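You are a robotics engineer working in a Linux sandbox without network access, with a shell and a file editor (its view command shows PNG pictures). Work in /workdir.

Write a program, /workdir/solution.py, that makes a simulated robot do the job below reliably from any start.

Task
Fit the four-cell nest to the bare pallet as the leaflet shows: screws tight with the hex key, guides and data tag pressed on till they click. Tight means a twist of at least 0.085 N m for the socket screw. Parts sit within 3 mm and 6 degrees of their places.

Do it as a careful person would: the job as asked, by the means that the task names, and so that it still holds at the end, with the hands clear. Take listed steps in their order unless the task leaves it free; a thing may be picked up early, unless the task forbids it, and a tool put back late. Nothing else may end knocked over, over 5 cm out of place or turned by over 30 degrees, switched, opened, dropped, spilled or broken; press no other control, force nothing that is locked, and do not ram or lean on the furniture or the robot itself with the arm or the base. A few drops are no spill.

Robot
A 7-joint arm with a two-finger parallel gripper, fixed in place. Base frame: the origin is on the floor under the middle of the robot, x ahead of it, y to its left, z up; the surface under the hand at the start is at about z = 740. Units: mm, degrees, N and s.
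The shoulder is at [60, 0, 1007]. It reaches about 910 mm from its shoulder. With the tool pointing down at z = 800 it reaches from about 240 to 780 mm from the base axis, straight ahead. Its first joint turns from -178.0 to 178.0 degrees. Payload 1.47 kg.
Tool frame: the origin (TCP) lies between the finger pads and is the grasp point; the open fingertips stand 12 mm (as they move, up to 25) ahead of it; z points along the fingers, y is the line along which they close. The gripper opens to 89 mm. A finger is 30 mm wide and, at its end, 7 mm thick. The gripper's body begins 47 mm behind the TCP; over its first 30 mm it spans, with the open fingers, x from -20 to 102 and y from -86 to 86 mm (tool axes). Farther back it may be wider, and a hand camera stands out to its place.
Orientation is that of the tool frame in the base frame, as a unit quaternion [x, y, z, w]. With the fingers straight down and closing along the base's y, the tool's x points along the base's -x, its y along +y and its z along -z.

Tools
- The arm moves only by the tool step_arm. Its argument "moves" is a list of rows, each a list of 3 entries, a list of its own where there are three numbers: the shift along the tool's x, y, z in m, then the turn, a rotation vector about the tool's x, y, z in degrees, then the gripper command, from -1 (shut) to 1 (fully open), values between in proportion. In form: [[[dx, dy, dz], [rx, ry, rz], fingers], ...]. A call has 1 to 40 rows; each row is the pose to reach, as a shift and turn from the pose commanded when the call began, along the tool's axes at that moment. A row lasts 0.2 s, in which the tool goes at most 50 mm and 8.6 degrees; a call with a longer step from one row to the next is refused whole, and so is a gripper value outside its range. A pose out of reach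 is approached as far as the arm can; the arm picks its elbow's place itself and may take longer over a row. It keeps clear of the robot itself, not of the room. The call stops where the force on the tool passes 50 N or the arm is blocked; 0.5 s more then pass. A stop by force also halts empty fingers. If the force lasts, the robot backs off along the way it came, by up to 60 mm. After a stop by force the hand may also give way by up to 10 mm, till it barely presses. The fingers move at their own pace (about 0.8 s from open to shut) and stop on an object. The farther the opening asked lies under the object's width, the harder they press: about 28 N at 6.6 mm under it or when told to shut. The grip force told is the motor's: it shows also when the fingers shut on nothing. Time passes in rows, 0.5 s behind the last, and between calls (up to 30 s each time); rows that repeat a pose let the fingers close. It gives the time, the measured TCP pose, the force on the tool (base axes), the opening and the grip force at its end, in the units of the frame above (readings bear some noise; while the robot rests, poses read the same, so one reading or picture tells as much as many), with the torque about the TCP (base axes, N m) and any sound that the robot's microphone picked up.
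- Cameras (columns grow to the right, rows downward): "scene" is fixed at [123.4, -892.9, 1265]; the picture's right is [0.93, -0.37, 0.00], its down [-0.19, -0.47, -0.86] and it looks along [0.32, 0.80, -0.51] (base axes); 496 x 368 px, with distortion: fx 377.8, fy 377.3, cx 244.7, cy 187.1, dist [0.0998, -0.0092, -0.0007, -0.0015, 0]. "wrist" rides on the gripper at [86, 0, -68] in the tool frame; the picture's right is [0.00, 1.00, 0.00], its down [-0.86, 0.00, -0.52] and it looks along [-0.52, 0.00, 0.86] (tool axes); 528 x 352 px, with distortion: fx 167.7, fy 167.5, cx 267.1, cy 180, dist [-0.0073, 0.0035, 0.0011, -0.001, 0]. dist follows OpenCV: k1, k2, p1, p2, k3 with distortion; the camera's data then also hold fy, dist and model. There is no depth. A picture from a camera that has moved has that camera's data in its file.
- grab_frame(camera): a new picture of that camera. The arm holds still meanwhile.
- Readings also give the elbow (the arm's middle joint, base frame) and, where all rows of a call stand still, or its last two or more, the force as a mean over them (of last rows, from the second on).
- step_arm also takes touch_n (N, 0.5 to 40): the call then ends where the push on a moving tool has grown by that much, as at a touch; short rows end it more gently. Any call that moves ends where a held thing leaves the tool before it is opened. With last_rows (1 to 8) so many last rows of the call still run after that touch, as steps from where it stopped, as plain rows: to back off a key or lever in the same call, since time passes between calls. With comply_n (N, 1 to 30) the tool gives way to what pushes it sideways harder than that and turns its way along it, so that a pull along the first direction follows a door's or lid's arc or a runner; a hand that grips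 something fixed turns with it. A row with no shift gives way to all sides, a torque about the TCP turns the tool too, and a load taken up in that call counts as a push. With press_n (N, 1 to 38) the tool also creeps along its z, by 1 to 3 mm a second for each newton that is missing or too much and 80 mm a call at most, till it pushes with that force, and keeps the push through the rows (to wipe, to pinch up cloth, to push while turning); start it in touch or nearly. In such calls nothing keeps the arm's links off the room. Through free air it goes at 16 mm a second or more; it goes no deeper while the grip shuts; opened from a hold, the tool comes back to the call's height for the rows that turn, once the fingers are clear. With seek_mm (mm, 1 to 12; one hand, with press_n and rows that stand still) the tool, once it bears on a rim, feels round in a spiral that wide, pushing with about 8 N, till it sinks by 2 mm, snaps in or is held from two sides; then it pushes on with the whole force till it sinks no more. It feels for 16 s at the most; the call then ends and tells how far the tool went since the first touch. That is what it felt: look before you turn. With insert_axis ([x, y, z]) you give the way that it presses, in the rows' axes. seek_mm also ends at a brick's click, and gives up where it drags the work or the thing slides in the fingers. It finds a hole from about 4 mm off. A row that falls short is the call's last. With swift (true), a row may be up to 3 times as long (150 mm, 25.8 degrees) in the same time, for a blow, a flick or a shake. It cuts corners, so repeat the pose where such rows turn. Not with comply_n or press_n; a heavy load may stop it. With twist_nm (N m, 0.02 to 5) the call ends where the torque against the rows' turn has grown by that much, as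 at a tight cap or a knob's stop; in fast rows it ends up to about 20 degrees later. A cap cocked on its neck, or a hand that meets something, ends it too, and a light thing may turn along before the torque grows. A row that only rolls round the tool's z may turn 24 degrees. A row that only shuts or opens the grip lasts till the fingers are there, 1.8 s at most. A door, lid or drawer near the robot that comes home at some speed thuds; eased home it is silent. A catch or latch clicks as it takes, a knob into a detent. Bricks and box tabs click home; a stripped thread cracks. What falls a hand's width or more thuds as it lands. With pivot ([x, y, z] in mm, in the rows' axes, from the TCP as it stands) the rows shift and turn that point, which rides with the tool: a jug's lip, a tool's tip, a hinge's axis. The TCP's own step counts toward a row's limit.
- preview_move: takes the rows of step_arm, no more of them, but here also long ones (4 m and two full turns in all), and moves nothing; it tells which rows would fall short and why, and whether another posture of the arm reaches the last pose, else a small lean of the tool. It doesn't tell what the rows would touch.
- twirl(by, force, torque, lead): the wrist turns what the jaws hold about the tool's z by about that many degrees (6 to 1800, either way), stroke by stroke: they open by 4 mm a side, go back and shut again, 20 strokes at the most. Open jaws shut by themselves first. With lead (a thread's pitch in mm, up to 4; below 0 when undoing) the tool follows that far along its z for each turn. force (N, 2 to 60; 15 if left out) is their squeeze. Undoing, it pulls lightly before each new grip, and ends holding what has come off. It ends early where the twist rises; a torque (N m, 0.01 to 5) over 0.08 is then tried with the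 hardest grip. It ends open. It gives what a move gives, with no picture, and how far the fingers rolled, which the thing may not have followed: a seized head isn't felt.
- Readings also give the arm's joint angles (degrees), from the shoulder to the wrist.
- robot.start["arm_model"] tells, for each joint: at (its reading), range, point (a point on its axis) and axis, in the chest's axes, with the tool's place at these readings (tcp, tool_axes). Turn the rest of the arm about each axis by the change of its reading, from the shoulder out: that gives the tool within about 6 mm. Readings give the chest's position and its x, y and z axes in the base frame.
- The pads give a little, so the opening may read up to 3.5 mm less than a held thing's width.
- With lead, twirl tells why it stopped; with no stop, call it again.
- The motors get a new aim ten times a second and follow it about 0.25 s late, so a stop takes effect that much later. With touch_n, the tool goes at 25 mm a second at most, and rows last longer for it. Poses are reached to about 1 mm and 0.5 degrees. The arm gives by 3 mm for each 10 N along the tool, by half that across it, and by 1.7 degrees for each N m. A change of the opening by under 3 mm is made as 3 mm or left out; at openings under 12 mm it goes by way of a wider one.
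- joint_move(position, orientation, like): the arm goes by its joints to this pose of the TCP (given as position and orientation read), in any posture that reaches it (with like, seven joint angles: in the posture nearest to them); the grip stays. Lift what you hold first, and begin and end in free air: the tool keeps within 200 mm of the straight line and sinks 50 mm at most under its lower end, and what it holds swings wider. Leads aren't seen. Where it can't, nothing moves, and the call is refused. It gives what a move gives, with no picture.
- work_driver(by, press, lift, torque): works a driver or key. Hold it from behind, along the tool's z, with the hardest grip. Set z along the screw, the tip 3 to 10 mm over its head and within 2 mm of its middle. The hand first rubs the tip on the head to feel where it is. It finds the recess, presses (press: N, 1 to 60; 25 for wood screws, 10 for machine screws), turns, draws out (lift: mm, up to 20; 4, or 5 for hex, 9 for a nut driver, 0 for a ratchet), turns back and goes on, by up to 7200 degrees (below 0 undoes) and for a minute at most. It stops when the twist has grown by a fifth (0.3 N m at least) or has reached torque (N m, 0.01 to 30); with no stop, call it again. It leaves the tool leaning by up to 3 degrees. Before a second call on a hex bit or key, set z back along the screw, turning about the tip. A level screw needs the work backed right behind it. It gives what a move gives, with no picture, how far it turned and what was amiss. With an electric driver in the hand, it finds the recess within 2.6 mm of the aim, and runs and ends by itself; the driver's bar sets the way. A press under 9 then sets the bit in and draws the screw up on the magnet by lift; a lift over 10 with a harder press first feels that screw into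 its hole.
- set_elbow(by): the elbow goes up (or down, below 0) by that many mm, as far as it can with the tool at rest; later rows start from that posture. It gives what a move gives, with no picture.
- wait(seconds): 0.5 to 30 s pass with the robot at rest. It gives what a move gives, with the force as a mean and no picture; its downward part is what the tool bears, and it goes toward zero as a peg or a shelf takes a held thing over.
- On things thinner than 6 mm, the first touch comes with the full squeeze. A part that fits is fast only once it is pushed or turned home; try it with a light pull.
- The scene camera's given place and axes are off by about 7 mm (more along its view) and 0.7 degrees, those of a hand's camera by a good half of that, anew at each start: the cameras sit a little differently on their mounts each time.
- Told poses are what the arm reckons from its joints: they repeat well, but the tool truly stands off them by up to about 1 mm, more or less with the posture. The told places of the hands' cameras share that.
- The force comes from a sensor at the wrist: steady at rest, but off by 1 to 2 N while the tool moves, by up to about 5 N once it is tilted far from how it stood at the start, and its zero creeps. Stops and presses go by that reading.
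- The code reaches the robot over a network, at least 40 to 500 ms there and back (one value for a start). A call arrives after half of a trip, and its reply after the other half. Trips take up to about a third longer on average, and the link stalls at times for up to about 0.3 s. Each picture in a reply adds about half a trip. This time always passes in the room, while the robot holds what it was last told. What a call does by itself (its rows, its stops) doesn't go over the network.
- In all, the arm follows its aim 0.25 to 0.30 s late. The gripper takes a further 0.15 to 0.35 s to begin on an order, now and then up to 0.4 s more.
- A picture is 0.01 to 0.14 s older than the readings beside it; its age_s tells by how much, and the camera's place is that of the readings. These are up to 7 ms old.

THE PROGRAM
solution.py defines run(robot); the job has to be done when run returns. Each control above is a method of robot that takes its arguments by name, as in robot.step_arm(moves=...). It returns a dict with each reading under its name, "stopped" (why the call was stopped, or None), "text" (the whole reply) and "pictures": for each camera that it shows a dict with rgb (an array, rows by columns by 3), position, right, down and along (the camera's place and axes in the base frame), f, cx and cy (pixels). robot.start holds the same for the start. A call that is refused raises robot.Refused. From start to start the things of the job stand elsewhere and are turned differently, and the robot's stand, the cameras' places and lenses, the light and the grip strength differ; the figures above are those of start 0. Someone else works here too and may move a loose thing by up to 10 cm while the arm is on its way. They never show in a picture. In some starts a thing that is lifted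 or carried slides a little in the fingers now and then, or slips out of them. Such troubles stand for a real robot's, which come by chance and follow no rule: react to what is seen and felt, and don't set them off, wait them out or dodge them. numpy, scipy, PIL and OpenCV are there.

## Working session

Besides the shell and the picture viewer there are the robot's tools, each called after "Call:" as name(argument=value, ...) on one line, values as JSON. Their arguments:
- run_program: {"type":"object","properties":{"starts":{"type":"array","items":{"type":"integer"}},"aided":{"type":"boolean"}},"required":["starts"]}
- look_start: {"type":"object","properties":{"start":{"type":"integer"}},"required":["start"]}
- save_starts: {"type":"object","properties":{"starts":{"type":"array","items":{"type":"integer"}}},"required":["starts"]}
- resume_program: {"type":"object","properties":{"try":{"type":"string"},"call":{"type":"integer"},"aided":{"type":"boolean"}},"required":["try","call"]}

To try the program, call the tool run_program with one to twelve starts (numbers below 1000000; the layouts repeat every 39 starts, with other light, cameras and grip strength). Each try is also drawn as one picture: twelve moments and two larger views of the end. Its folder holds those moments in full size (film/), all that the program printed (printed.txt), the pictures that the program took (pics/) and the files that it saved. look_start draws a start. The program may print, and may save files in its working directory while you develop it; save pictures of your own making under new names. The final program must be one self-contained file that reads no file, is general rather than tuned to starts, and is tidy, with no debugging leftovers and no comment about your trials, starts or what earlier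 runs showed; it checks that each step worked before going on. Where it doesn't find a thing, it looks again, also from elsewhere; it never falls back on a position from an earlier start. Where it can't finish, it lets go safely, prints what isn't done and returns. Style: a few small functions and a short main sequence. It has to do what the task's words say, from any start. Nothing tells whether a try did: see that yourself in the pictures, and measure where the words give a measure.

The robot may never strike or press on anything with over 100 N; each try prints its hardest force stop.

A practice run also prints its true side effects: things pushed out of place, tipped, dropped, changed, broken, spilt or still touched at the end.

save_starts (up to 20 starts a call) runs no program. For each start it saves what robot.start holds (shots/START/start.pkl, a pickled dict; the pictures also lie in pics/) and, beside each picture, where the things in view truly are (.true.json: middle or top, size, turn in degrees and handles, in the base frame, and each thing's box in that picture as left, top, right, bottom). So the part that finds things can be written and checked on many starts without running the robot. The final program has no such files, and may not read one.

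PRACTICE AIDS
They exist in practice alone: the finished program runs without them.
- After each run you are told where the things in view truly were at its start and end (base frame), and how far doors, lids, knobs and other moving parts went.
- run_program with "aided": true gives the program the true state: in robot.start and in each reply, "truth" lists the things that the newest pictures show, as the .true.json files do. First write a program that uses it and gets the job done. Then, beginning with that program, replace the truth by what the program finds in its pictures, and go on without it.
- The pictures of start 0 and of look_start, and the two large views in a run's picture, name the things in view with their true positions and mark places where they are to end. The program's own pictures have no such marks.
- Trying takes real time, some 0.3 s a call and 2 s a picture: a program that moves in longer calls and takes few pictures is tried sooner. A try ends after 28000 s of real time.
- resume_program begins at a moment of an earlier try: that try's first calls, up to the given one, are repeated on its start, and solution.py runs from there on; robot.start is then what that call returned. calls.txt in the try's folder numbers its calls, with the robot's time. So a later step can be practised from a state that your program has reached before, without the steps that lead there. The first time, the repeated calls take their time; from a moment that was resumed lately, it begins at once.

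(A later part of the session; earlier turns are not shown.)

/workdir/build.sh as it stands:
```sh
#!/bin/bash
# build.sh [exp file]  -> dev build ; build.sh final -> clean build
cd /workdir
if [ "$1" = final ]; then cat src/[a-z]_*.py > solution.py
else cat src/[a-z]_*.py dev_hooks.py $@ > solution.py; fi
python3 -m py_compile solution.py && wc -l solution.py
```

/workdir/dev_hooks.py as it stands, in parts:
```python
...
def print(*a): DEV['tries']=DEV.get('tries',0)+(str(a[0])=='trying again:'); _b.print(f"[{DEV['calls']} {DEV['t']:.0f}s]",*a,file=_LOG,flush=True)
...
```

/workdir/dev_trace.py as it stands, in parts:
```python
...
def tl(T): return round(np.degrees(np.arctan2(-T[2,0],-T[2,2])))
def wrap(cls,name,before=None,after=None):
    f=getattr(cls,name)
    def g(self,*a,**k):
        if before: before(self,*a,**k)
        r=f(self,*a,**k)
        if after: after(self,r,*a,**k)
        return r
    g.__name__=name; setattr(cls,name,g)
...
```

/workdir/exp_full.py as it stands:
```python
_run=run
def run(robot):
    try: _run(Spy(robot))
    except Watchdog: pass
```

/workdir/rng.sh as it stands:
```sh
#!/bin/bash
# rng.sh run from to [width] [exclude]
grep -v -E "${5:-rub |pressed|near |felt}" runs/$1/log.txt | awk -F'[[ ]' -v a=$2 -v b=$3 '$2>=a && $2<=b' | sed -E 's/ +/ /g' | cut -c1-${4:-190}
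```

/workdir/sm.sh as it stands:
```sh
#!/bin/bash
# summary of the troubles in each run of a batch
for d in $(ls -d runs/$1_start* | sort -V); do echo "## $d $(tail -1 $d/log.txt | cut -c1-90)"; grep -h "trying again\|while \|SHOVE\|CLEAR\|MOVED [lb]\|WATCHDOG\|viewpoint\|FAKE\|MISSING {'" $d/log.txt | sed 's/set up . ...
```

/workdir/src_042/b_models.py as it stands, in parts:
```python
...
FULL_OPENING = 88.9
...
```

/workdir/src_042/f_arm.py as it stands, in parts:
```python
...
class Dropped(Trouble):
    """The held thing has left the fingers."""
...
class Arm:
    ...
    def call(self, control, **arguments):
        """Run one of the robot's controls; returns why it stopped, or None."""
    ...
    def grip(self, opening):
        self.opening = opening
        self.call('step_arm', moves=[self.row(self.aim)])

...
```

Call:
run_program(starts=[1,6,7,47,102,104,119,120,122,127,130,131], aided=true)

```text
start 1: the program ran to its end; ended at 1705 s after 948 calls; force stops 0; side effects: none; picture: runs/043_start1/film.png
truly, at the start (base frame, mm): nest rail middle [642.0, 224.0, 751.0], turned -1.0 degrees; stop post middle [671.0, -503.0, 756.0], turned -169.0 degrees; stop post middle [486.0, -459.0, 760.0], turned -46.0 degrees; nest rail middle [584.0, 364.0, 751.0], turned -145.0 degrees; stop post middle [353.0, -328.0, 756.0], turned 156.0 degrees; stop post middle [418.0, -393.0, 756.0], turned 53.0 degrees; coding peg middle [654.0, -338.0, 759.0], turned -78.0 degrees; side guide middle [343.0, -401.0, 749.0], turned 137.0 degrees; socket screw middle [733.0, -418.0, 744.0], turned -86.0 degrees; socket screw middle [317.0, -219.0, 744.0], turned 144.0 degrees; side guide middle [358.0, -262.0, 749.0], turned 77.0 degrees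; socket screw middle [429.0, -489.0, 744.0], turned -93.0 degrees; socket screw middle [587.0, -477.0, 746.0], turned -39.0 degrees; data tag middle [343.0, -154.0, 748.0], turned -37.0 degrees; bare pallet middle [542.0, -45.0, 761.0], turned -90.0 degrees
truly, at the end (base frame, mm): nest rail middle [587.0, -45.0, 781.0], turned -90.0 degrees; stop post middle [497.0, 26.0, 796.0], turned -89.0 degrees; stop post middle [498.0, -116.0, 796.0], turned -58.0 degrees; nest rail middle [497.0, -45.0, 781.0], turned 90.0 degrees; stop post middle [586.0, 27.0, 796.0], turned 162.0 degrees; stop post middle [587.0, -115.0, 796.0], turned 118.0 degrees; coding peg middle [502.0, -225.0, 777.0], turned -110.0 degrees; side guide middle [456.0, -45.0, 790.0], turned 90.0 degrees; side guide middle [629.0, -45.0, 790.0], turned 90.0 degrees; socket screw middle [587.0, -153.0, 781.0], turned 34.0 degrees; data tag middle [542.0, 135.0, 778.0], turned -40.0 degrees; hex key middle [571.0, -435.0, 796.0], turned 0.0 degrees; bare pallet middle [542.0, -45.0, 761.0], turned -90.0 degrees; leaflet middle [800.0, -168.0, 873.0], turned -93.0 degrees; prismatic cell middle [582.0, -758.0, 793.0], turned -90.0 degrees; bridge busbar middle [457.0, -765.0, 750.0], turned -94.0 degrees

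start 6: the program ran to its end; ended at 1783 s after 923 calls; force stops 0; side effects: none; picture: runs/043_start6/film.png
truly, at the start (base frame, mm): nest rail middle [142.0, 550.0, 751.0], turned 43.0 degrees; stop post middle [447.0, 68.0, 756.0], turned 150.0 degrees; stop post middle [490.0, 53.0, 756.0], turned -170.0 degrees; nest rail middle [148.0, 712.0, 751.0], turned -113.0 degrees; stop post middle [546.0, 458.0, 756.0], turned -28.0 degrees; stop post middle [717.0, 53.0, 756.0], turned -167.0 degrees; coding peg middle [506.0, -30.0, 759.0], turned 175.0 degrees; side guide middle [202.0, 318.0, 749.0], turned -45.0 degrees; socket screw middle [384.0, 105.0, 744.0], turned -132.0 degrees; side guide middle [347.0, 176.0, 749.0], turned 122.0 degrees; socket screw middle [468.0, -2.0, 744.0], turned -144.0 degrees; socket screw middle [601.0, 17.0, 748.0], turned 132.0 degrees; data tag middle [105.0, 398.0, 748.0], turned -28.0 degrees; bare pallet middle [380.0, 387.0, 761.0], turned -45.0 degrees
truly, at the end (base frame, mm): nest rail middle [412.0, 419.0, 781.0], turned -45.0 degrees; stop post middle [462.0, 369.0, 796.0], turned 150.0 degrees; stop post middle [362.0, 469.0, 796.0], turned -139.0 degrees; nest rail middle [348.0, 355.0, 781.0], turned 135.0 degrees; stop post middle [297.0, 406.0, 796.0], turned -63.0 degrees; stop post middle [399.0, 305.0, 796.0], turned 177.0 degrees; coding peg middle [479.0, 232.0, 777.0], turned -173.0 degrees; side guide middle [319.0, 326.0, 790.0], turned 135.0 degrees; side guide middle [441.0, 448.0, 790.0], turned 135.0 degrees; socket screw middle [424.0, 279.0, 781.0], turned 106.0 degrees; socket screw middle [488.0, 342.0, 781.0], turned -95.0 degrees; data tag middle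 [253.0, 514.0, 778.0], turned -62.0 degrees; hex key middle [677.0, 133.0, 796.0], turned 45.0 degrees; prismatic cell middle [912.0, -89.0, 793.0], turned -45.0 degrees; bridge busbar middle [829.0, -182.0, 750.0], turned -49.0 degrees; prismatic cell middle [953.0, -130.0, 793.0], turned -45.0 degrees

start 7: the program ran to its end; ended at 1780 s after 917 calls; force stops 0; side effects: none; picture: runs/043_start7/film.png
truly, at the start (base frame, mm): nest rail middle [213.0, 598.0, 751.0], turned 47.0 degrees; stop post middle [499.0, 2.0, 756.0], turned 180.0 degrees; stop post middle [495.0, 485.0, 756.0], turned -65.0 degrees; nest rail middle [87.0, 605.0, 751.0], turned -153.0 degrees; stop post middle [741.0, 247.0, 756.0], turned 116.0 degrees; stop post middle [380.0, 146.0, 756.0], turned -143.0 degrees; coding peg middle [518.0, -36.0, 759.0], turned -54.0 degrees; side guide middle [301.0, 234.0, 749.0], turned 133.0 degrees; socket screw middle [492.0, 58.0, 744.0], turned 171.0 degrees; side guide middle [406.0, 81.0, 749.0], turned 149.0 degrees; socket screw middle [349.0, 188.0, 744.0], turned -43.0 degrees; data tag middle [218.0, 319.0, 748.0], turned 78.0 degrees; bare pallet middle [380.0, 387.0, 761.0], turned -45.0 degrees
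truly, at the end (base frame, mm): nest rail middle [348.0, 355.0, 781.0], turned -45.0 degrees; stop post middle [462.0, 368.0, 796.0], turned -179.0 degrees; stop post middle [362.0, 469.0, 796.0], turned -86.0 degrees; nest rail middle [412.0, 419.0, 781.0], turned 135.0 degrees; stop post middle [298.0, 406.0, 796.0], turned 126.0 degrees; stop post middle [399.0, 305.0, 796.0], turned -109.0 degrees; coding peg middle [479.0, 231.0, 777.0], turned -49.0 degrees; side guide middle [319.0, 326.0, 790.0], turned 135.0 degrees; socket screw middle [272.0, 431.0, 781.0], turned -94.0 degrees; socket screw middle [488.0, 342.0, 781.0], turned 46.0 degrees; side guide middle [441.0, 448.0, 790.0], turned 135.0 degrees; socket screw middle [335.0, 495.0, 781.0], turned -44.0 degrees; data tag middle [253.0, 514.0, 778.0], turned 35.0 degrees; hex key middle [678.0, 133.0, 796.0], turned 45.0 degrees; bare pallet middle [380.0, 387.0, 761.0], turned -45.0 degrees; prismatic cell middle [912.0, -89.0, 793.0], turned -45.0 degrees

start 47: the program ran to its end; ended at 1937 s after 1060 calls; force stops 0; side effects: none; picture: runs/043_start47/film.png
truly, at the start (base frame, mm): nest rail middle [203.0, 573.0, 751.0], turned 47.0 degrees; stop post middle [793.0, 354.0, 756.0], turned 45.0 degrees; stop post middle [475.0, 128.0, 756.0], turned 88.0 degrees; nest rail middle [122.0, 663.0, 751.0], turned -150.0 degrees; stop post middle [720.0, 52.0, 760.0], turned 35.0 degrees; stop post middle [380.0, 201.0, 756.0], turned -8.0 degrees; coding peg middle [448.0, 158.0, 759.0], turned -42.0 degrees; side guide middle [332.0, 250.0, 749.0], turned 158.0 degrees; socket screw middle [520.0, 94.0, 744.0], turned -178.0 degrees; socket screw middle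 [771.0, 62.0, 744.0], turned -89.0 degrees; side guide middle [571.0, 24.0, 749.0], turned -140.0 degrees; socket screw middle [614.0, 438.0, 744.0], turned 16.0 degrees; socket screw middle [695.0, 89.0, 748.0], turned -54.0 degrees; data tag middle [256.0, 317.0, 748.0], turned 100.0 degrees; bare pallet middle [450.0, 387.0, 761.0], turned -45.0 degrees; leaflet middle [651.0, 586.0, 873.0], turned -43.0 degrees
truly, at the end (base frame, mm): nest rail middle [419.0, 355.0, 781.0], turned -45.0 degrees; stop post middle [469.0, 305.0, 796.0], turned 89.0 degrees; stop post middle [533.0, 369.0, 796.0], turned 149.0 degrees; nest rail middle [482.0, 419.0, 781.0], turned 135.0 degrees; stop post middle [369.0, 405.0, 796.0], turned -43.0 degrees; coding peg middle [550.0, 232.0, 777.0], turned -3.0 degrees; side guide middle [389.0, 326.0, 790.0], turned 135.0 degrees; socket screw middle [559.0, 342.0, 781.0], turned 11.0 degrees; side guide middle [512.0, 448.0, 790.0], turned -45.0 degrees; data tag middle [323.0, 514.0, 778.0], turned 59.0 degrees; hex key middle [746.0, 131.0, 796.0], turned -135.0 degrees; bare pallet middle [451.0, 387.0, 761.0], turned -45.0 degrees; prismatic cell middle [983.0, -89.0, 793.0], turned -45.0 degrees; bridge busbar middle [899.0, -182.0, 750.0], turned -49.0 degrees

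start 102: the program ran to its end; ended at 1640 s after 928 calls; force stops 0; side effects: none; picture: runs/043_start102/film.png
truly, at the start (base frame, mm): nest rail middle [133.0, 694.0, 751.0], turned 50.0 degrees; stop post middle [220.0, 404.0, 756.0], turned -79.0 degrees; stop post middle [531.0, 525.0, 756.0], turned -90.0 degrees; nest rail middle [0.0, 728.0, 751.0], turned 40.0 degrees; stop post middle [603.0, 367.0, 748.0], turned -39.0 degrees; stop post middle [548.0, 158.0, 760.0], turned -169.0 degrees; coding peg middle [646.0, 393.0, 759.0], turned 140.0 degrees; side guide middle [482.0, 130.0, 749.0], turned -16.0 degrees; socket screw middle [462.0, 250.0, 746.0], turned 77.0 degrees; socket screw middle [304.0, 247.0, 744.0], turned -176.0 degrees; side guide middle [148.0, 443.0, 749.0], turned 36.0 degrees; socket screw middle [188.0, 357.0, 744.0], turned -110.0 degrees; socket screw middle [691.0, 221.0, 746.0], turned -41.0 degrees; data tag middle [32.0, 569.0, 748.0], turned 160.0 degrees; bare pallet middle [344.0, 493.0, 761.0], turned -45.0 degrees
truly, at the end (base frame, mm): nest rail middle [376.0, 525.0, 781.0], turned -45.0 degrees; stop post middle [427.0, 475.0, 796.0], turned -75.0 degrees; stop post middle [363.0, 411.0, 796.0], turned -116.0 degrees; nest rail middle [313.0, 461.0, 781.0], turned -45.0 degrees; stop post middle [262.0, 511.0, 796.0], turned 11.0 degrees; stop post middle [326.0, 575.0, 796.0], turned -141.0 degrees; coding peg middle [444.0, 337.0, 777.0], turned 104.0 degrees; side guide middle [406.0, 554.0, 790.0], turned 135.0 degrees; side guide middle [283.0, 432.0, 790.0], turned 135.0 degrees; socket screw middle [453.0, 448.0, 781.0], turned 92.0 degrees; data tag middle [217.0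, 620.0, 778.0], turned 157.0 degrees; hex key middle [642.0, 240.0, 796.0], turned -135.0 degrees; bare pallet middle [344.0, 493.0, 761.0], turned -45.0 degrees; prismatic cell middle [877.0, 17.0, 793.0], turned -45.0 degrees; bridge busbar middle [793.0, -76.0, 750.0], turned -49.0 degrees

start 104: the program ran to its end; ended at 1602 s after 810 calls; force stops 0; side effects: none; picture: runs/043_start104/film.png
truly, at the start (base frame, mm): nest rail middle [450.0, 499.0, 751.0], turned 179.0 degrees; stop post middle [314.0, -185.0, 756.0], turned -116.0 degrees; stop post middle [611.0, -258.0, 756.0], turned -137.0 degrees; nest rail middle [414.0, 382.0, 751.0], turned 177.0 degrees; stop post middle [665.0, -136.0, 756.0], turned -6.0 degrees; stop post middle [354.0, -239.0, 756.0], turned 146.0 degrees; coding peg middle [303.0, -265.0, 759.0], turned 120.0 degrees; side guide middle [331.0, 118.0, 749.0], turned 99.0 degrees; socket screw middle [347.0, -320.0, 744.0], turned 121.0 degrees; socket screw middle [438.0, -212.0, 748.0], turned -7.0 degrees; side guide middle [258.0, 50.0, 749.0], turned 79.0 degrees; socket screw middle [560.0, -363.0, 748.0], turned 7.0 degrees; data tag middle [293.0, 275.0, 748.0], turned 130.0 degrees; bare pallet middle [492.0, 55.0, 761.0], turned -90.0 degrees
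truly, at the end (base frame, mm): nest rail middle [537.0, 55.0, 781.0], turned 90.0 degrees; stop post middle [447.0, 126.0, 796.0], turned -113.0 degrees; stop post middle [537.0, -16.0, 796.0], turned -140.0 degrees; nest rail middle [447.0, 55.0, 781.0], turned 90.0 degrees; stop post middle [538.0, 127.0, 796.0], turned -4.0 degrees; stop post middle [447.0, -16.0, 796.0], turned 167.0 degrees; coding peg middle [452.0, -125.0, 777.0], turned 119.0 degrees; side guide middle [406.0, 55.0, 790.0], turned -90.0 degrees; socket screw middle [447.0, -53.0, 781.0], turned 73.0 degrees; side guide middle [579.0, 55.0, 790.0], turned 90.0 degrees; socket screw middle [537.0, -53.0, 781.0], turned -156.0 degrees; data tag middle [492.0, 235.0, 778.0], turned 134.0 degrees; hex key middle [522.0, -335.0, 796.0], turned 0.0 degrees; prismatic cell middle [532.0, -658.0, 793.0], turned -90.0 degrees; bridge busbar middle [407.0, -665.0, 750.0], turned -94.0 degrees; prismatic cell middle [532.0, -716.0, 793.0], turned -90.0 degrees

start 119: the program ran to its end; ended at 1629 s after 900 calls; force stops 0; side effects: none; picture: runs/043_start119/film.png
truly, at the start (base frame, mm): nest rail middle [583.0, 312.0, 751.0], turned 0.0 degrees; stop post middle [515.0, -485.0, 756.0], turned -8.0 degrees; stop post middle [681.0, -325.0, 756.0], turned 43.0 degrees; nest rail middle [611.0, 403.0, 751.0], turned -165.0 degrees; stop post middle [348.0, -250.0, 756.0], turned -64.0 degrees; stop post middle [299.0, -220.0, 756.0], turned 30.0 degrees; coding peg middle [263.0, -151.0, 759.0], turned 161.0 degrees; side guide middle [329.0, 324.0, 749.0], turned -152.0 degrees; socket screw middle [637.0, -336.0, 744.0], turned 0.0 degrees; socket screw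 middle [533.0, -454.0, 744.0], turned -80.0 degrees; side guide middle [289.0, -58.0, 749.0], turned -81.0 degrees; socket screw middle [577.0, -248.0, 744.0], turned -95.0 degrees; socket screw middle [581.0, -357.0, 746.0], turned -29.0 degrees; data tag middle [324.0, 123.0, 748.0], turned 114.0 degrees; bare pallet middle [492.0, 5.0, 761.0], turned -90.0 degrees; leaflet middle [803.0, -46.0, 873.0], turned -86.0 degrees
truly, at the end (base frame, mm): nest rail middle [537.0, 5.0, 781.0], turned -90.0 degrees; stop post middle [538.0, -65.0, 796.0], turned 82.0 degrees; stop post middle [447.0, -66.0, 796.0], turned 126.0 degrees; nest rail middle [447.0, 5.0, 781.0], turned 90.0 degrees; stop post middle [537.0, 77.0, 796.0], turned -11.0 degrees; stop post middle [447.0, 76.0, 796.0], turned 15.0 degrees; coding peg middle [452.0, -175.0, 777.0], turned 129.0 degrees; side guide middle [579.0, 5.0, 790.0], turned -90.0 degrees; side guide middle [406.0, 5.0, 790.0], turned -90.0 degrees; data tag middle [492.0, 185.0, 778.0], turned 160.0 degrees; hex key middle [522.0, -385.0, 796.0], turned 0.0 degrees; bare pallet middle [492.0, 5.0, 761.0], turned -90.0 degrees; leaflet middle [803.0, -46.0, 873.0], turned -86.0 degrees; prismatic cell middle [532.0, -708.0, 793.0], turned -90.0 degrees

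start 120: the program ran to its end; ended at 1641 s after 799 calls; force stops 0; side effects: none; picture: runs/043_start120/film.png
truly, at the start (base frame, mm): nest rail middle [460.0, 291.0, 751.0], turned 3.0 degrees; stop post middle [299.0, -349.0, 756.0], turned -141.0 degrees; stop post middle [643.0, -241.0, 756.0], turned 94.0 degrees; nest rail middle [530.0, 350.0, 751.0], turned 0.0 degrees; stop post middle [464.0, -245.0, 756.0], turned 123.0 degrees; stop post middle [635.0, -295.0, 756.0], turned 15.0 degrees; coding peg middle [314.0, -159.0, 759.0], turned 134.0 degrees; side guide middle [316.0, 210.0, 749.0], turned 52.0 degrees; socket screw middle [298.0, -214.0, 744.0], turned -103.0 degrees; socket screw middle [582.0, -331.0, 746.0], turned 45.0 degrees; side guide middle [314.0, 45.0, 749.0], turned 99.0 degrees; socket screw middle [380.0, -301.0, 746.0], turned -171.0 degrees; socket screw middle [589.0, -457.0, 744.0], turned -59.0 degrees; data tag middle [287.0, 121.0, 748.0], turned -127.0 degrees; bare pallet middle [492.0, 5.0, 761.0], turned -90.0 degrees; leaflet middle [777.0, -54.0, 873.0], turned -93.0 degrees
truly, at the end (base frame, mm): nest rail middle [447.0, 5.0, 781.0], turned -90.0 degrees; stop post middle [447.0, -66.0, 796.0], turned -55.0 degrees; stop post middle [537.0, 76.0, 796.0], turned 91.0 degrees; nest rail middle [537.0, 5.0, 781.0], turned -90.0 degrees; stop post middle [538.0, -66.0, 796.0], turned 165.0 degrees; stop post middle [447.0, 76.0, 796.0], turned -5.0 degrees; coding peg middle [452.0, -175.0, 777.0], turned 175.0 degrees; side guide middle [579.0, 5.0, 790.0], turned -90.0 degrees; socket screw middle [447.0, -103.0, 781.0], turned 29.0 degrees; side guide middle [406.0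, 5.0, 790.0], turned -90.0 degrees; data tag middle [492.0, 185.0, 778.0], turned 167.0 degrees; hex key middle [523.0, -385.0, 796.0], turned 0.0 degrees; bare pallet middle [492.0, 5.0, 761.0], turned -90.0 degrees; leaflet middle [777.0, -54.0, 873.0], turned -93.0 degrees; prismatic cell middle [532.0, -708.0, 793.0], turned -90.0 degrees

start 122: the program ran to its end; ended at 1645 s after 789 calls; force stops 0; side effects: none; picture: runs/043_start122/film.png
truly, at the start (base frame, mm): nest rail middle [509.0, 320.0, 751.0], turned -4.0 degrees; stop post middle [603.0, -209.0, 756.0], turned -103.0 degrees; stop post middle [272.0, -198.0, 756.0], turned 6.0 degrees; nest rail middle [474.0, 432.0, 751.0], turned 28.0 degrees; stop post middle [336.0, -247.0, 760.0], turned 165.0 degrees; stop post middle [283.0, -137.0, 756.0], turned 175.0 degrees; coding peg middle [247.0, 60.0, 759.0], turned -5.0 degrees; side guide middle [269.0, 266.0, 749.0], turned 119.0 degrees; socket screw middle [282.0, -235.0, 744.0], turned 123.0 degrees; socket screw middle [534.0, -246.0, 746.0], turned 102.0 degrees; side guide middle [228.0, -16.0, 749.0], turned -118.0 degrees; socket screw middle [466.0, -383.0, 746.0], turned -36.0 degrees; socket screw middle [670.0, -226.0, 744.0], turned -8.0 degrees; data tag middle [201.0, -97.0, 748.0], turned 53.0 degrees; hex key middle [472.0, -335.0, 796.0], turned 0.0 degrees; bare pallet middle [442.0, 55.0, 761.0], turned -90.0 degrees
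truly, at the end (base frame, mm): nest rail middle [487.0, 55.0, 781.0], turned -90.0 degrees; stop post middle [488.0, -16.0, 796.0], turned -59.0 degrees; stop post middle [397.0, -16.0, 796.0], turned 9.0 degrees; nest rail middle [397.0, 55.0, 781.0], turned -90.0 degrees; stop post middle [487.0, 126.0, 796.0], turned -107.0 degrees; stop post middle [397.0, 126.0, 796.0], turned 160.0 degrees; coding peg middle [402.0, -125.0, 777.0], turned -5.0 degrees; side guide middle [356.0, 55.0, 790.0], turned -90.0 degrees; side guide middle [529.0, 55.0, 790.0], turned -90.0 degrees; socket screw middle [397.0, 163.0, 781.0], turned 68.0 degrees; socket screw middle [397.0, -53.0, 781.0], turned 77.0 degrees; data tag middle [442.0, 235.0, 778.0], turned 33.0 degrees; hex key middle [473.0, -335.0, 796.0], turned 0.0 degrees; bare pallet middle [442.0, 55.0, 761.0], turned -90.0 degrees; leaflet middle [733.0, 24.0, 873.0], turned -91.0 degrees; prismatic cell middle [482.0, -658.0, 793.0], turned -90.0 degrees

start 127: the program ran to its end; ended at 1423 s after 770 calls; force stops 0; side effects: none; picture: runs/043_start127/film.png
truly, at the start (base frame, mm): nest rail middle [520.0, 338.0, 751.0], turned -3.0 degrees; stop post middle [638.0, -266.0, 756.0], turned 102.0 degrees; stop post middle [349.0, -212.0, 756.0], turned -134.0 degrees; nest rail middle [487.0, 470.0, 751.0], turned 134.0 degrees; stop post middle [389.0, -383.0, 756.0], turned 132.0 degrees; stop post middle [365.0, -249.0, 756.0], turned 170.0 degrees; coding peg middle [690.0, -199.0, 759.0], turned 91.0 degrees; side guide middle [313.0, 107.0, 749.0], turned 17.0 degrees; socket screw middle [412.0, -197.0, 746.0], turned 66.0 degrees; socket screw middle [295.0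, -228.0, 744.0], turned 131.0 degrees; side guide middle [317.0, -114.0, 749.0], turned -77.0 degrees; socket screw middle [330.0, -14.0, 744.0], turned -105.0 degrees; socket screw middle [711.0, -254.0, 744.0], turned -174.0 degrees; data tag middle [321.0, 230.0, 748.0], turned -111.0 degrees; bare pallet middle [492.0, 55.0, 761.0], turned -90.0 degrees; leaflet middle [796.0, 74.0, 873.0], turned -97.0 degrees
truly, at the end (base frame, mm): nest rail middle [447.0, 55.0, 781.0], turned -90.0 degrees; stop post middle [537.0, 126.0, 796.0], turned 103.0 degrees; stop post middle [447.0, 126.0, 796.0], turned -136.0 degrees; nest rail middle [537.0, 55.0, 781.0], turned 90.0 degrees; stop post middle [448.0, -16.0, 796.0], turned -140.0 degrees; stop post middle [537.0, -16.0, 796.0], turned -176.0 degrees; coding peg middle [452.0, -125.0, 777.0], turned 155.0 degrees; side guide middle [406.0, 55.0, 790.0], turned 90.0 degrees; side guide middle [579.0, 55.0, 790.0], turned -90.0 degrees; socket screw middle [447.0, 163.0, 781.0], turned -69.0 degrees; data tag middle [492.0, 235.0, 778.0], turned -160.0 degrees; hex key middle [523.0, -335.0, 796.0], turned 0.0 degrees; bare pallet middle [492.0, 55.0, 761.0], turned -90.0 degrees; prismatic cell middle [532.0, -658.0, 793.0], turned -90.0 degrees

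start 130: the program ran to its end; ended at 1790 s after 847 calls; force stops 0; side effects: none; picture: runs/043_start130/film.png
truly, at the start (base frame, mm): nest rail middle [453.0, 322.0, 751.0], turned 163.0 degrees; stop post middle [279.0, -282.0, 756.0], turned -116.0 degrees; stop post middle [459.0, -421.0, 760.0], turned -41.0 degrees; nest rail middle [440.0, 469.0, 751.0], turned 164.0 degrees; stop post middle [637.0, -285.0, 756.0], turned 150.0 degrees; stop post middle [307.0, -364.0, 756.0], turned 69.0 degrees; coding peg middle [449.0, -358.0, 763.0], turned -179.0 degrees; side guide middle [280.0, -67.0, 749.0], turned -99.0 degrees; socket screw middle [629.0, -332.0, 744.0], turned -93.0 degrees; socket screw middle [534.0, -505.0, 744.0], turned 144.0 degrees; side guide middle [312.0, -202.0, 749.0], turned 175.0 degrees; socket screw middle [353.0, -323.0, 744.0], turned 143.0 degrees; socket screw middle [399.0, -239.0, 744.0], turned -113.0 degrees; data tag middle [302.0, 50.0, 748.0], turned 4.0 degrees; bare pallet middle [492.0, 5.0, 761.0], turned -90.0 degrees; leaflet middle [800.0, -45.0, 873.0], turned -81.0 degrees
truly, at the end (base frame, mm): nest rail middle [537.0, 5.0, 781.0], turned 90.0 degrees; stop post middle [447.0, 76.0, 796.0], turned -113.0 degrees; stop post middle [538.0, -65.0, 796.0], turned -41.0 degrees; nest rail middle [447.0, 5.0, 781.0], turned 90.0 degrees; stop post middle [447.0, -66.0, 796.0], turned 70.0 degrees; coding peg middle [452.0, -175.0, 777.0], turned 178.0 degrees; side guide middle [406.0, 5.0, 790.0], turned -90.0 degrees; side guide middle [579.0, 5.0, 790.0], turned -90.0 degrees; data tag middle [492.0, 185.0, 778.0], turned 63.0 degrees; hex key middle [523.0,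 -385.0, 796.0], turned 0.0 degrees; bare pallet middle [492.0, 5.0, 761.0], turned -90.0 degrees; leaflet middle [800.0, -45.0, 873.0], turned -81.0 degrees; prismatic cell middle [532.0, -708.0, 793.0], turned -90.0 degrees

start 131: the program ran to its end; ended at 1971 s after 943 calls; force stops 0; side effects: none; picture: runs/043_start131/film.png
truly, at the start (base frame, mm): nest rail middle [450.0, 369.0, 751.0], turned 3.0 degrees; stop post middle [263.0, -180.0, 756.0], turned 173.0 degrees; stop post middle [360.0, -262.0, 760.0], turned 138.0 degrees; nest rail middle [321.0, 464.0, 751.0], turned 20.0 degrees; stop post middle [562.0, -237.0, 756.0], turned 9.0 degrees; stop post middle [558.0, -199.0, 756.0], turned -126.0 degrees; coding peg middle [678.0, -150.0, 759.0], turned -19.0 degrees; side guide middle [272.0, 186.0, 749.0], turned -77.0 degrees; socket screw middle [255.0, 2.0, 744.0], turned -163.0 degrees; socket screw middle [327.0, -184.0, 746.0], turned 140.0 degrees; side guide middle [245.0, 90.0, 749.0], turned -67.0 degrees; socket screw middle [264.0, -277.0, 744.0], turned 118.0 degrees; data tag middle [536.0, 493.0, 748.0], turned 84.0 degrees; bare pallet middle [442.0, 105.0, 761.0], turned -90.0 degrees; leaflet middle [709.0, 171.0, 873.0], turned -88.0 degrees
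truly, at the end (base frame, mm): nest rail middle [487.0, 105.0, 781.0], turned -90.0 degrees; stop post middle [397.0, 33.0, 796.0], turned 162.0 degrees; stop post middle [397.0, 176.0, 796.0], turned -31.0 degrees; nest rail middle [397.0, 105.0, 781.0], turned -90.0 degrees; stop post middle [487.0, 176.0, 796.0], turned 22.0 degrees; stop post middle [487.0, 34.0, 796.0], turned -112.0 degrees; coding peg middle [402.0, -75.0, 777.0], turned 47.0 degrees; side guide middle [356.0, 105.0, 790.0], turned -90.0 degrees; socket screw middle [397.0, -3.0, 781.0], turned 166.0 degrees; side guide middle [529.0, 105.0, 790.0], turned -90.0 degrees; socket screw middle [397.0, 213.0, 781.0], turned 122.0 degrees; data tag middle [442.0, 285.0, 778.0], turned 113.0 degrees; hex key middle [470.0, -285.0, 796.0], turned 0.0 degrees; bare pallet middle [442.0, 105.0, 761.0], turned -90.0 degrees; leaflet middle [709.0, 171.0, 873.0], turned -88.0 degrees; prismatic cell middle [482.0, -608.0, 793.0], turned -90.0 degrees
```

```bash
cd /workdir && ./sm.sh 043 14; cp -r src src_043
```

```text
## runs/043_start1 [947 1703s] the nest is fitted
  [158 255s] SHOVE screw [373. 191. -26.] [-15.   0.   0.] False 0 -25
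  [225 393s] CLEAR hex key [390.  30.  26.]
  [371 679s] the key has shifted in the fingers
      x2
## runs/043_start6 [922 1780s] the nest is fitted
  [40 84s] it is no longer where it was seen
  [195 334s] SHOVE screw [242. -10. -26.] [   0. -147.    0.] False 0 0
  [226 394s] SHOVE screw [236. -88. -25.] [-11. -87.   0.] True 0 0
  [242 448s] SHOVE screw [ 234. -110.  -26.] [  0. -63.   0.] False 0 0
  [394 810s] the key has shifted in the fingers
      x3
## runs/043_start7 [916 1778s] the nest is fitted
  [348 692s] the key has shifted in the fingers
      x2
  [658 1322s] the side guide does not go in
  [863 1685s] the data tag does not go in
## runs/043_start47 [1059 1935s] the nest is fitted
  [128 225s] it slipped out of the fingers
  [331 584s] the key has shifted in the fingers
  [336 594s] while recovering: it slipped out of the fingers
  [447 805s] the key has shifted in the fingers
      x3
  [963 1791s] it slipped out of the fingers
## runs/043_start102 [927 1638s] the nest is fitted
  [156 256s] SHOVE screw [255. -89. -23.] [  0. -75.   0.] False 0 0
  [306 554s] the key has shifted in the fingers
      x4
  [544 1030s] while recovering: it slipped out of the fingers
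## runs/043_start104 [809 1600s] the nest is fitted
  [173 303s] SHOVE screw [267. -54. -22.] [-12. -86.   0.] True 0 0
  [203 370s] SHOVE screw [265. -82. -22.] [-13. -31.   0.] False 50 0
## runs/043_start119 [899 1628s] the nest is fitted
  [134 231s] it slipped out of the fingers
  [362 644s] the key has shifted in the fingers
      x3
## runs/043_start120 [798 1639s] the nest is fitted
  [128 239s] SHOVE screw [ 305. -112.  -24.] [ 79. -37.   0.] True 0 0
## runs/043_start122 [788 1642s] the nest is fitted
## runs/043_start127 [769 1421s] the nest is fitted
## runs/043_start130 [846 1787s] the nest is fitted
## runs/043_start131 [942 1968s] the nest is fitted
  [198 384s] CLEAR hex key [390.  31.  26.]
  [895 1884s] the data tag does not go in
```

```bash
cd /workdir && ./rng.sh 043_start7 630 700 220 'near'; echo; ./rng.sh 043_start7 840 900 220 'near'; echo; ./rng.sh 043_start131 870 935 220 'near'
```

```text
[640 1288s] take side guide [-164. 70. 20.] m0.84 cost 0.3 w 64 79 tilts 0 0 to [ 0. -86. 20.] view 109
[646 1298s] felt None
[648 1302s] width 64.0
[653 1308s] hold side guide true-est [-0.43 -0.23 -5.43] tilt 0 0.4 yaw 135.0 -45.2 ('in tool', array([-0.4, -0.2, 5.4]))
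[653 1308s] inhand fit 110 [0.3 0.5 4.5] [-0.9 0.9 -0.7] 0.82 tilt 0
[656 1313s] felt -2.9
[657 1315s] pressed (5, 0.6) {} [ 0. 0.1 -0.3] [-1.6 -2.1 6.7]
[658 1322s] step_arm {'press_n': 10, 'seek_mm': 4} [318.7, 325.2, 802.0] F [-0.4, -0.8, 1.5] w 64.0 ['the tool went since the first touch: [-0.3, -1.0, 0.2]', 'stopped in row 5: it sank and bears again, or is held from t
[658 1322s] pressed (10,) {'seek_mm': 4} [-0.4 -0.9 0.4] [-0.4 -0.8 1.5]
[658 1322s] way in False
[658 1322s] trying again: the side guide does not go in
[659 1324s] PUT BACK
[665 1334s] felt 5.3
[671 1343s] take side guide [-164. 70. 20.] m0.86 cost 1.1 w 64 79 tilts 30 30 to [ 0. -86. 20.] view 113
[679 1357s] felt None
[681 1360s] width 64.0
[687 1367s] hold side guide true-est [ 0.35 0.16 -0.98] tilt 0 0.2 yaw 135.0 -45.1 ('in tool', array([0.8, 0.1, 0.7]))
[687 1367s] inhand fit 114 [0.8 0.2 0.3] [-0.4 -0.1 -2.4] 0.73 tilt 30
[690 1372s] felt 1.2
[691 1373s] pressed (5, 0.6) {} [ 0. 0. -0.1] [-0.4 -1.4 5.8]
[692 1376s] step_arm {'press_n': 10, 'seek_mm': 4} [317.8, 324.7, 798.5] F [0.4, 0.3, 1.3] w 64.0 ['the tool went since the first touch: [-0.3, -0.1, -9.5]', 'stopped in row 5: it sank and bears again, or is held from tw
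[692 1376s] pressed (10,) {'seek_mm': 4} [-0.2 -0.2 -9.5] [0.4 0.3 1.3]
[692 1376s] way in True
[694 1380s] pressed (8,) {} [ 0.1 0.1 -0.2] [-1.1 -1.9 8.1]

[843 1652s] take data tag [ -66. -162. -22.] m0.78 cost 0.8 w 32 47 tilts 8 7 to [-180. 0. 8.] view 143
[849 1665s] felt -2.0
[852 1670s] width 31.6
[858 1677s] hold data tag true-est [-0.92 1.24 -2.93] tilt 1 0.1 yaw 122.0 135.0 ('in tool', array([1.9, 0.2, 2.7]))
[858 1677s] inhand fit 144 [1.5 0. 2.2] [-1. -0.7 0.3] 0.81 tilt 8
[861 1682s] felt None
[863 1685s] pressed (8,) {} [ 0.3 0.2 -0.3] [-1.9 -3.9 7.4]
[863 1685s] trying again: the data tag does not go in
[864 1687s] PUT BACK
[870 1696s] felt 3.6
[877 1709s] take data tag [ -66. -163. -22.] m0.74 cost 0.8 w 32 47 tilts 7 7 to [-180. 0. 8.] view 147
[883 1722s] felt -2.3
[886 1726s] width 31.6
[892 1733s] hold data tag true-est [ 1.71 0.75 -0.42] tilt 0 0.2 yaw 37.0 15.1 ('in tool', array([ 1.9, -0.3, 0.2]))
[892 1733s] inhand fit 148 [ 1.6 0.2 -0.1] [ 0.2 0.4 -0.1] 0.82 tilt 7
[895 1738s] felt 0.3
[896 1739s] pressed (5, 0.6) {} [0.2 0.5 0. ] [-1. -3.2 6.9]
[897 1745s] step_arm {'press_n': 10, 'seek_mm': 4} [247.0, 512.7, 798.0] F [0.7, -0.2, 1.2] w 31.6 ['the tool went since the first touch: [-2.7, -0.8, -7.2]', 'stopped in row 5: it sank and bears again, or is held from t
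[897 1745s] pressed (10,) {'seek_mm': 4} [-2.6 -0.6 -7.3] [ 0.7 -0.2 1.2]
[897 1745s] way in True
[898 1747s] pressed (8,) {} [ 0.3 0.3 -0.2] [-1. -3.7 7.8]

[870 1839s] DONE coding peg true-est [ 0.68 -0.2 0.26] tilt 0 0.0 yaw 47.0 -89.9 
[870 1839s] === advance data tag [-180. -0. 8.]
[876 1852s] take data tag [-389. 94. -20.] m0.78 cost 1.0 w 32 47 tilts -10 -15 to [-180. -0. 8.] view 150
[882 1864s] felt None
[884 1868s] width 31.9
[889 1873s] hold data tag true-est [ 0.32 -1.37 -1.61] tilt 5 0.1 yaw 55.0 0.2 ('in tool', array([-0.1, 1.4, 1.6]))
[889 1873s] inhand fit 151 [-0.9 0.3 3.2] [ 0. -1.6 0.4] 0.82 tilt -15
[892 1879s] felt 0.9
[893 1880s] pressed (5, 0.6) {} [ 0.2 -0.1 -4.7] [1.7 2.1 2.1]
[893 1880s] way in True
[895 1884s] pressed (8,) {} [ 0. 0.4 -0.3] [ 0.2 -0.3 7.6]
[895 1884s] trying again: the data tag does not go in
[896 1886s] PUT BACK
[902 1898s] felt 0.1
[908 1908s] take data tag [-389. 93. -22.] m0.78 cost 0.8 w 32 47 tilts 8 7 to [-180. -0. 8.] view 154
[913 1919s] felt -2.7
[916 1924s] width 31.5
[921 1930s] hold data tag true-est [ 0.95 -0.63 0.46] tilt 0 0.2 yaw 113.0 -75.0 ('in tool', array([ 0.8, -0.8, -0.6]))
[921 1930s] inhand fit 155 [-0.4 0.6 0.3] [ 1.1 0.6 -0.6] 0.76 tilt 8
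[924 1935s] felt None
[926 1939s] pressed (8,) {} [ 0.4 -0.1 -0.2] [-2. -1. 8.5]
[933 1951s] felt 1.1
[934 1954s] step_arm {'press_n': 35} [441.5, 285.9, 809.9] F [-13.0, -10.4, 34.4] w 0.0 ['heard: snap']
[934 1954s] pressed (35, 2.4) {} [ 0.5 0.6 -1.3] [-13. -10.4 34.4]
```

View /workdir/runs/043_start47/film.png

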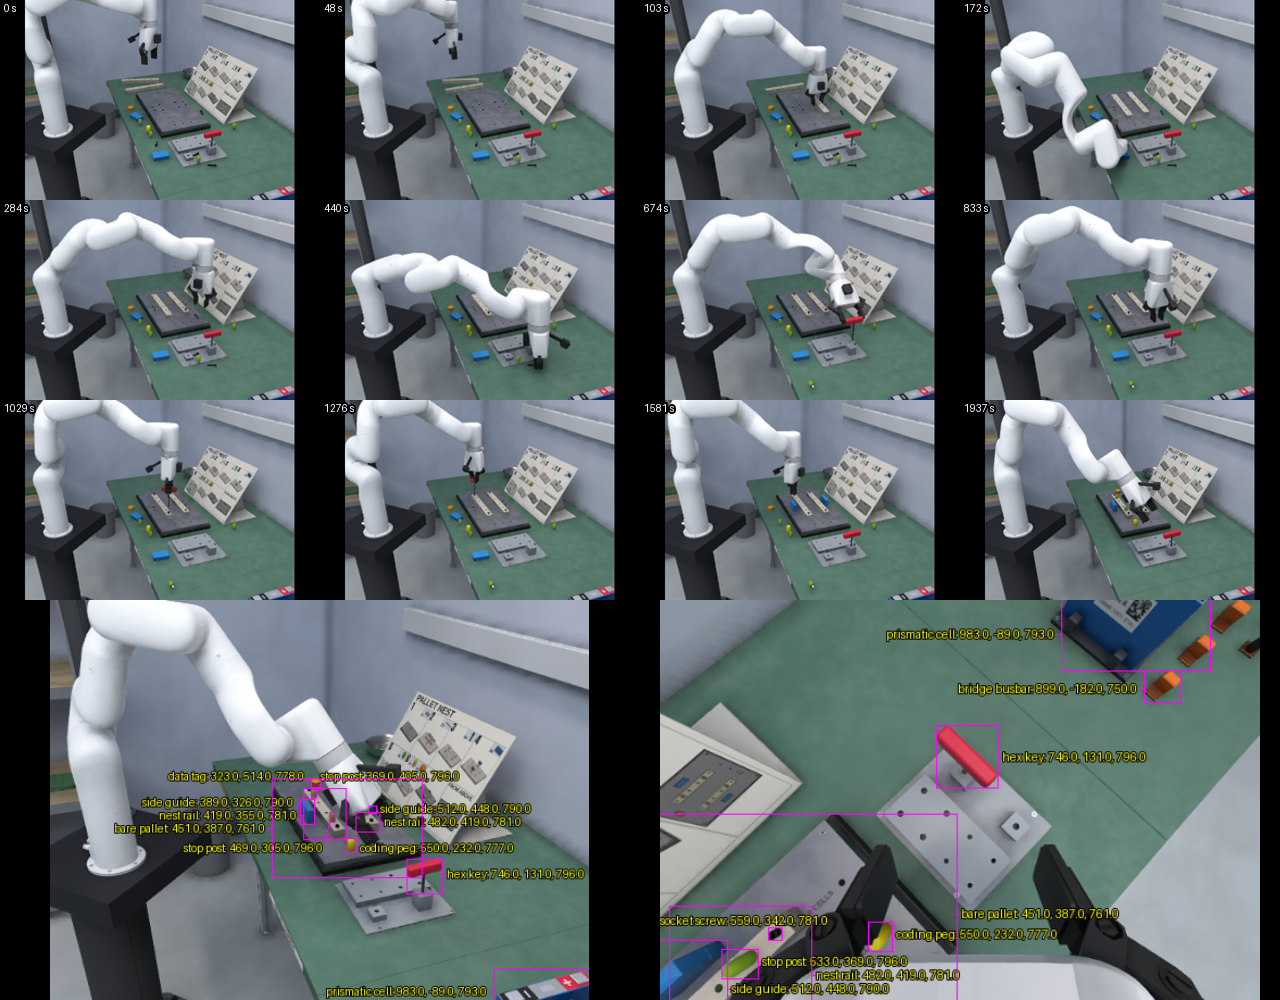

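```bash
cd /workdir && cat > exp_drop.py <<'EOF'

# practice only: the hand itself lets go of some parts on the way, to exercise the recovery
import random as _random
_rng=_random.Random()
DEV['limit']=3800; DEV['maxtries']=26; DEV['drops']=0
def _arm_drop(s,r,p,pl):
    chance={'rail':0.4,'hex key':0.3,'side guide':0.3}.get(p.kind.name,0.2)
    DEV['drop_in']=_rng.randint(1,9) if _rng.random()<chance and DEV['drops']<5 else -1
wrap(Job,'take',None,_arm_drop)
def _let_fall(arm):
    DEV['drop_in']=-1; DEV['drops']+=1; name=arm.load.kind.name; arm.load=None
    arm.grip(min(arm.width+14,FULL_OPENING)); arm.call('wait',seconds=0.5); arm.grip(0)
    print('LET FALL',name,arm.tool[:3,3].round(),'tilt',tl(arm.tool))
    raise Dropped('it slipped out of the fingers')
def _after_call(arm,r,control,**k):
    if control=='joint_move' and arm.load is not None and DEV.get('drop_in',-1)>0:
        DEV['drop_in']-=1
        if DEV['drop_in']==0: _let_fall(arm)
wrap(Arm,'call',None,_after_call)
def _at_goal(s):
    if DEV.get('drop_in',-1)>0 and _rng.random()<0.5: _let_fall(s.arm)
    DEV['drop_in']=-1
wrap(Job,'check_hold',_at_goal)
EOF
./build.sh dev_trace.py exp_drop.py exp_full.py; cat sm.sh
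```

```text
2365 solution.py
#!/bin/bash
# summary of the troubles in each run of a batch
for d in $(ls -d runs/$1_start* | sort -V); do echo "## $d $(tail -1 $d/log.txt | cut -c1-90)"; grep -h "trying again\|while \|SHOVE\|CLEAR\|MOVED [lb]\|WATCHDOG\|viewpoint\|FAKE\|MISSING {'" $d/log.txt | sed 's/set up .*MISSING/MISSING/; s/trying again: //' | cut -c1-110 | awk '{k=$0; sub(/^\[[^]]*\]/,"",k); if(k==p){n++}else{if(n>0)print "      x" n+1; n=0; print "  " $0}; p=k} END{if(n>0)print "      x" n+1}' | head -${2:-12}; done
```

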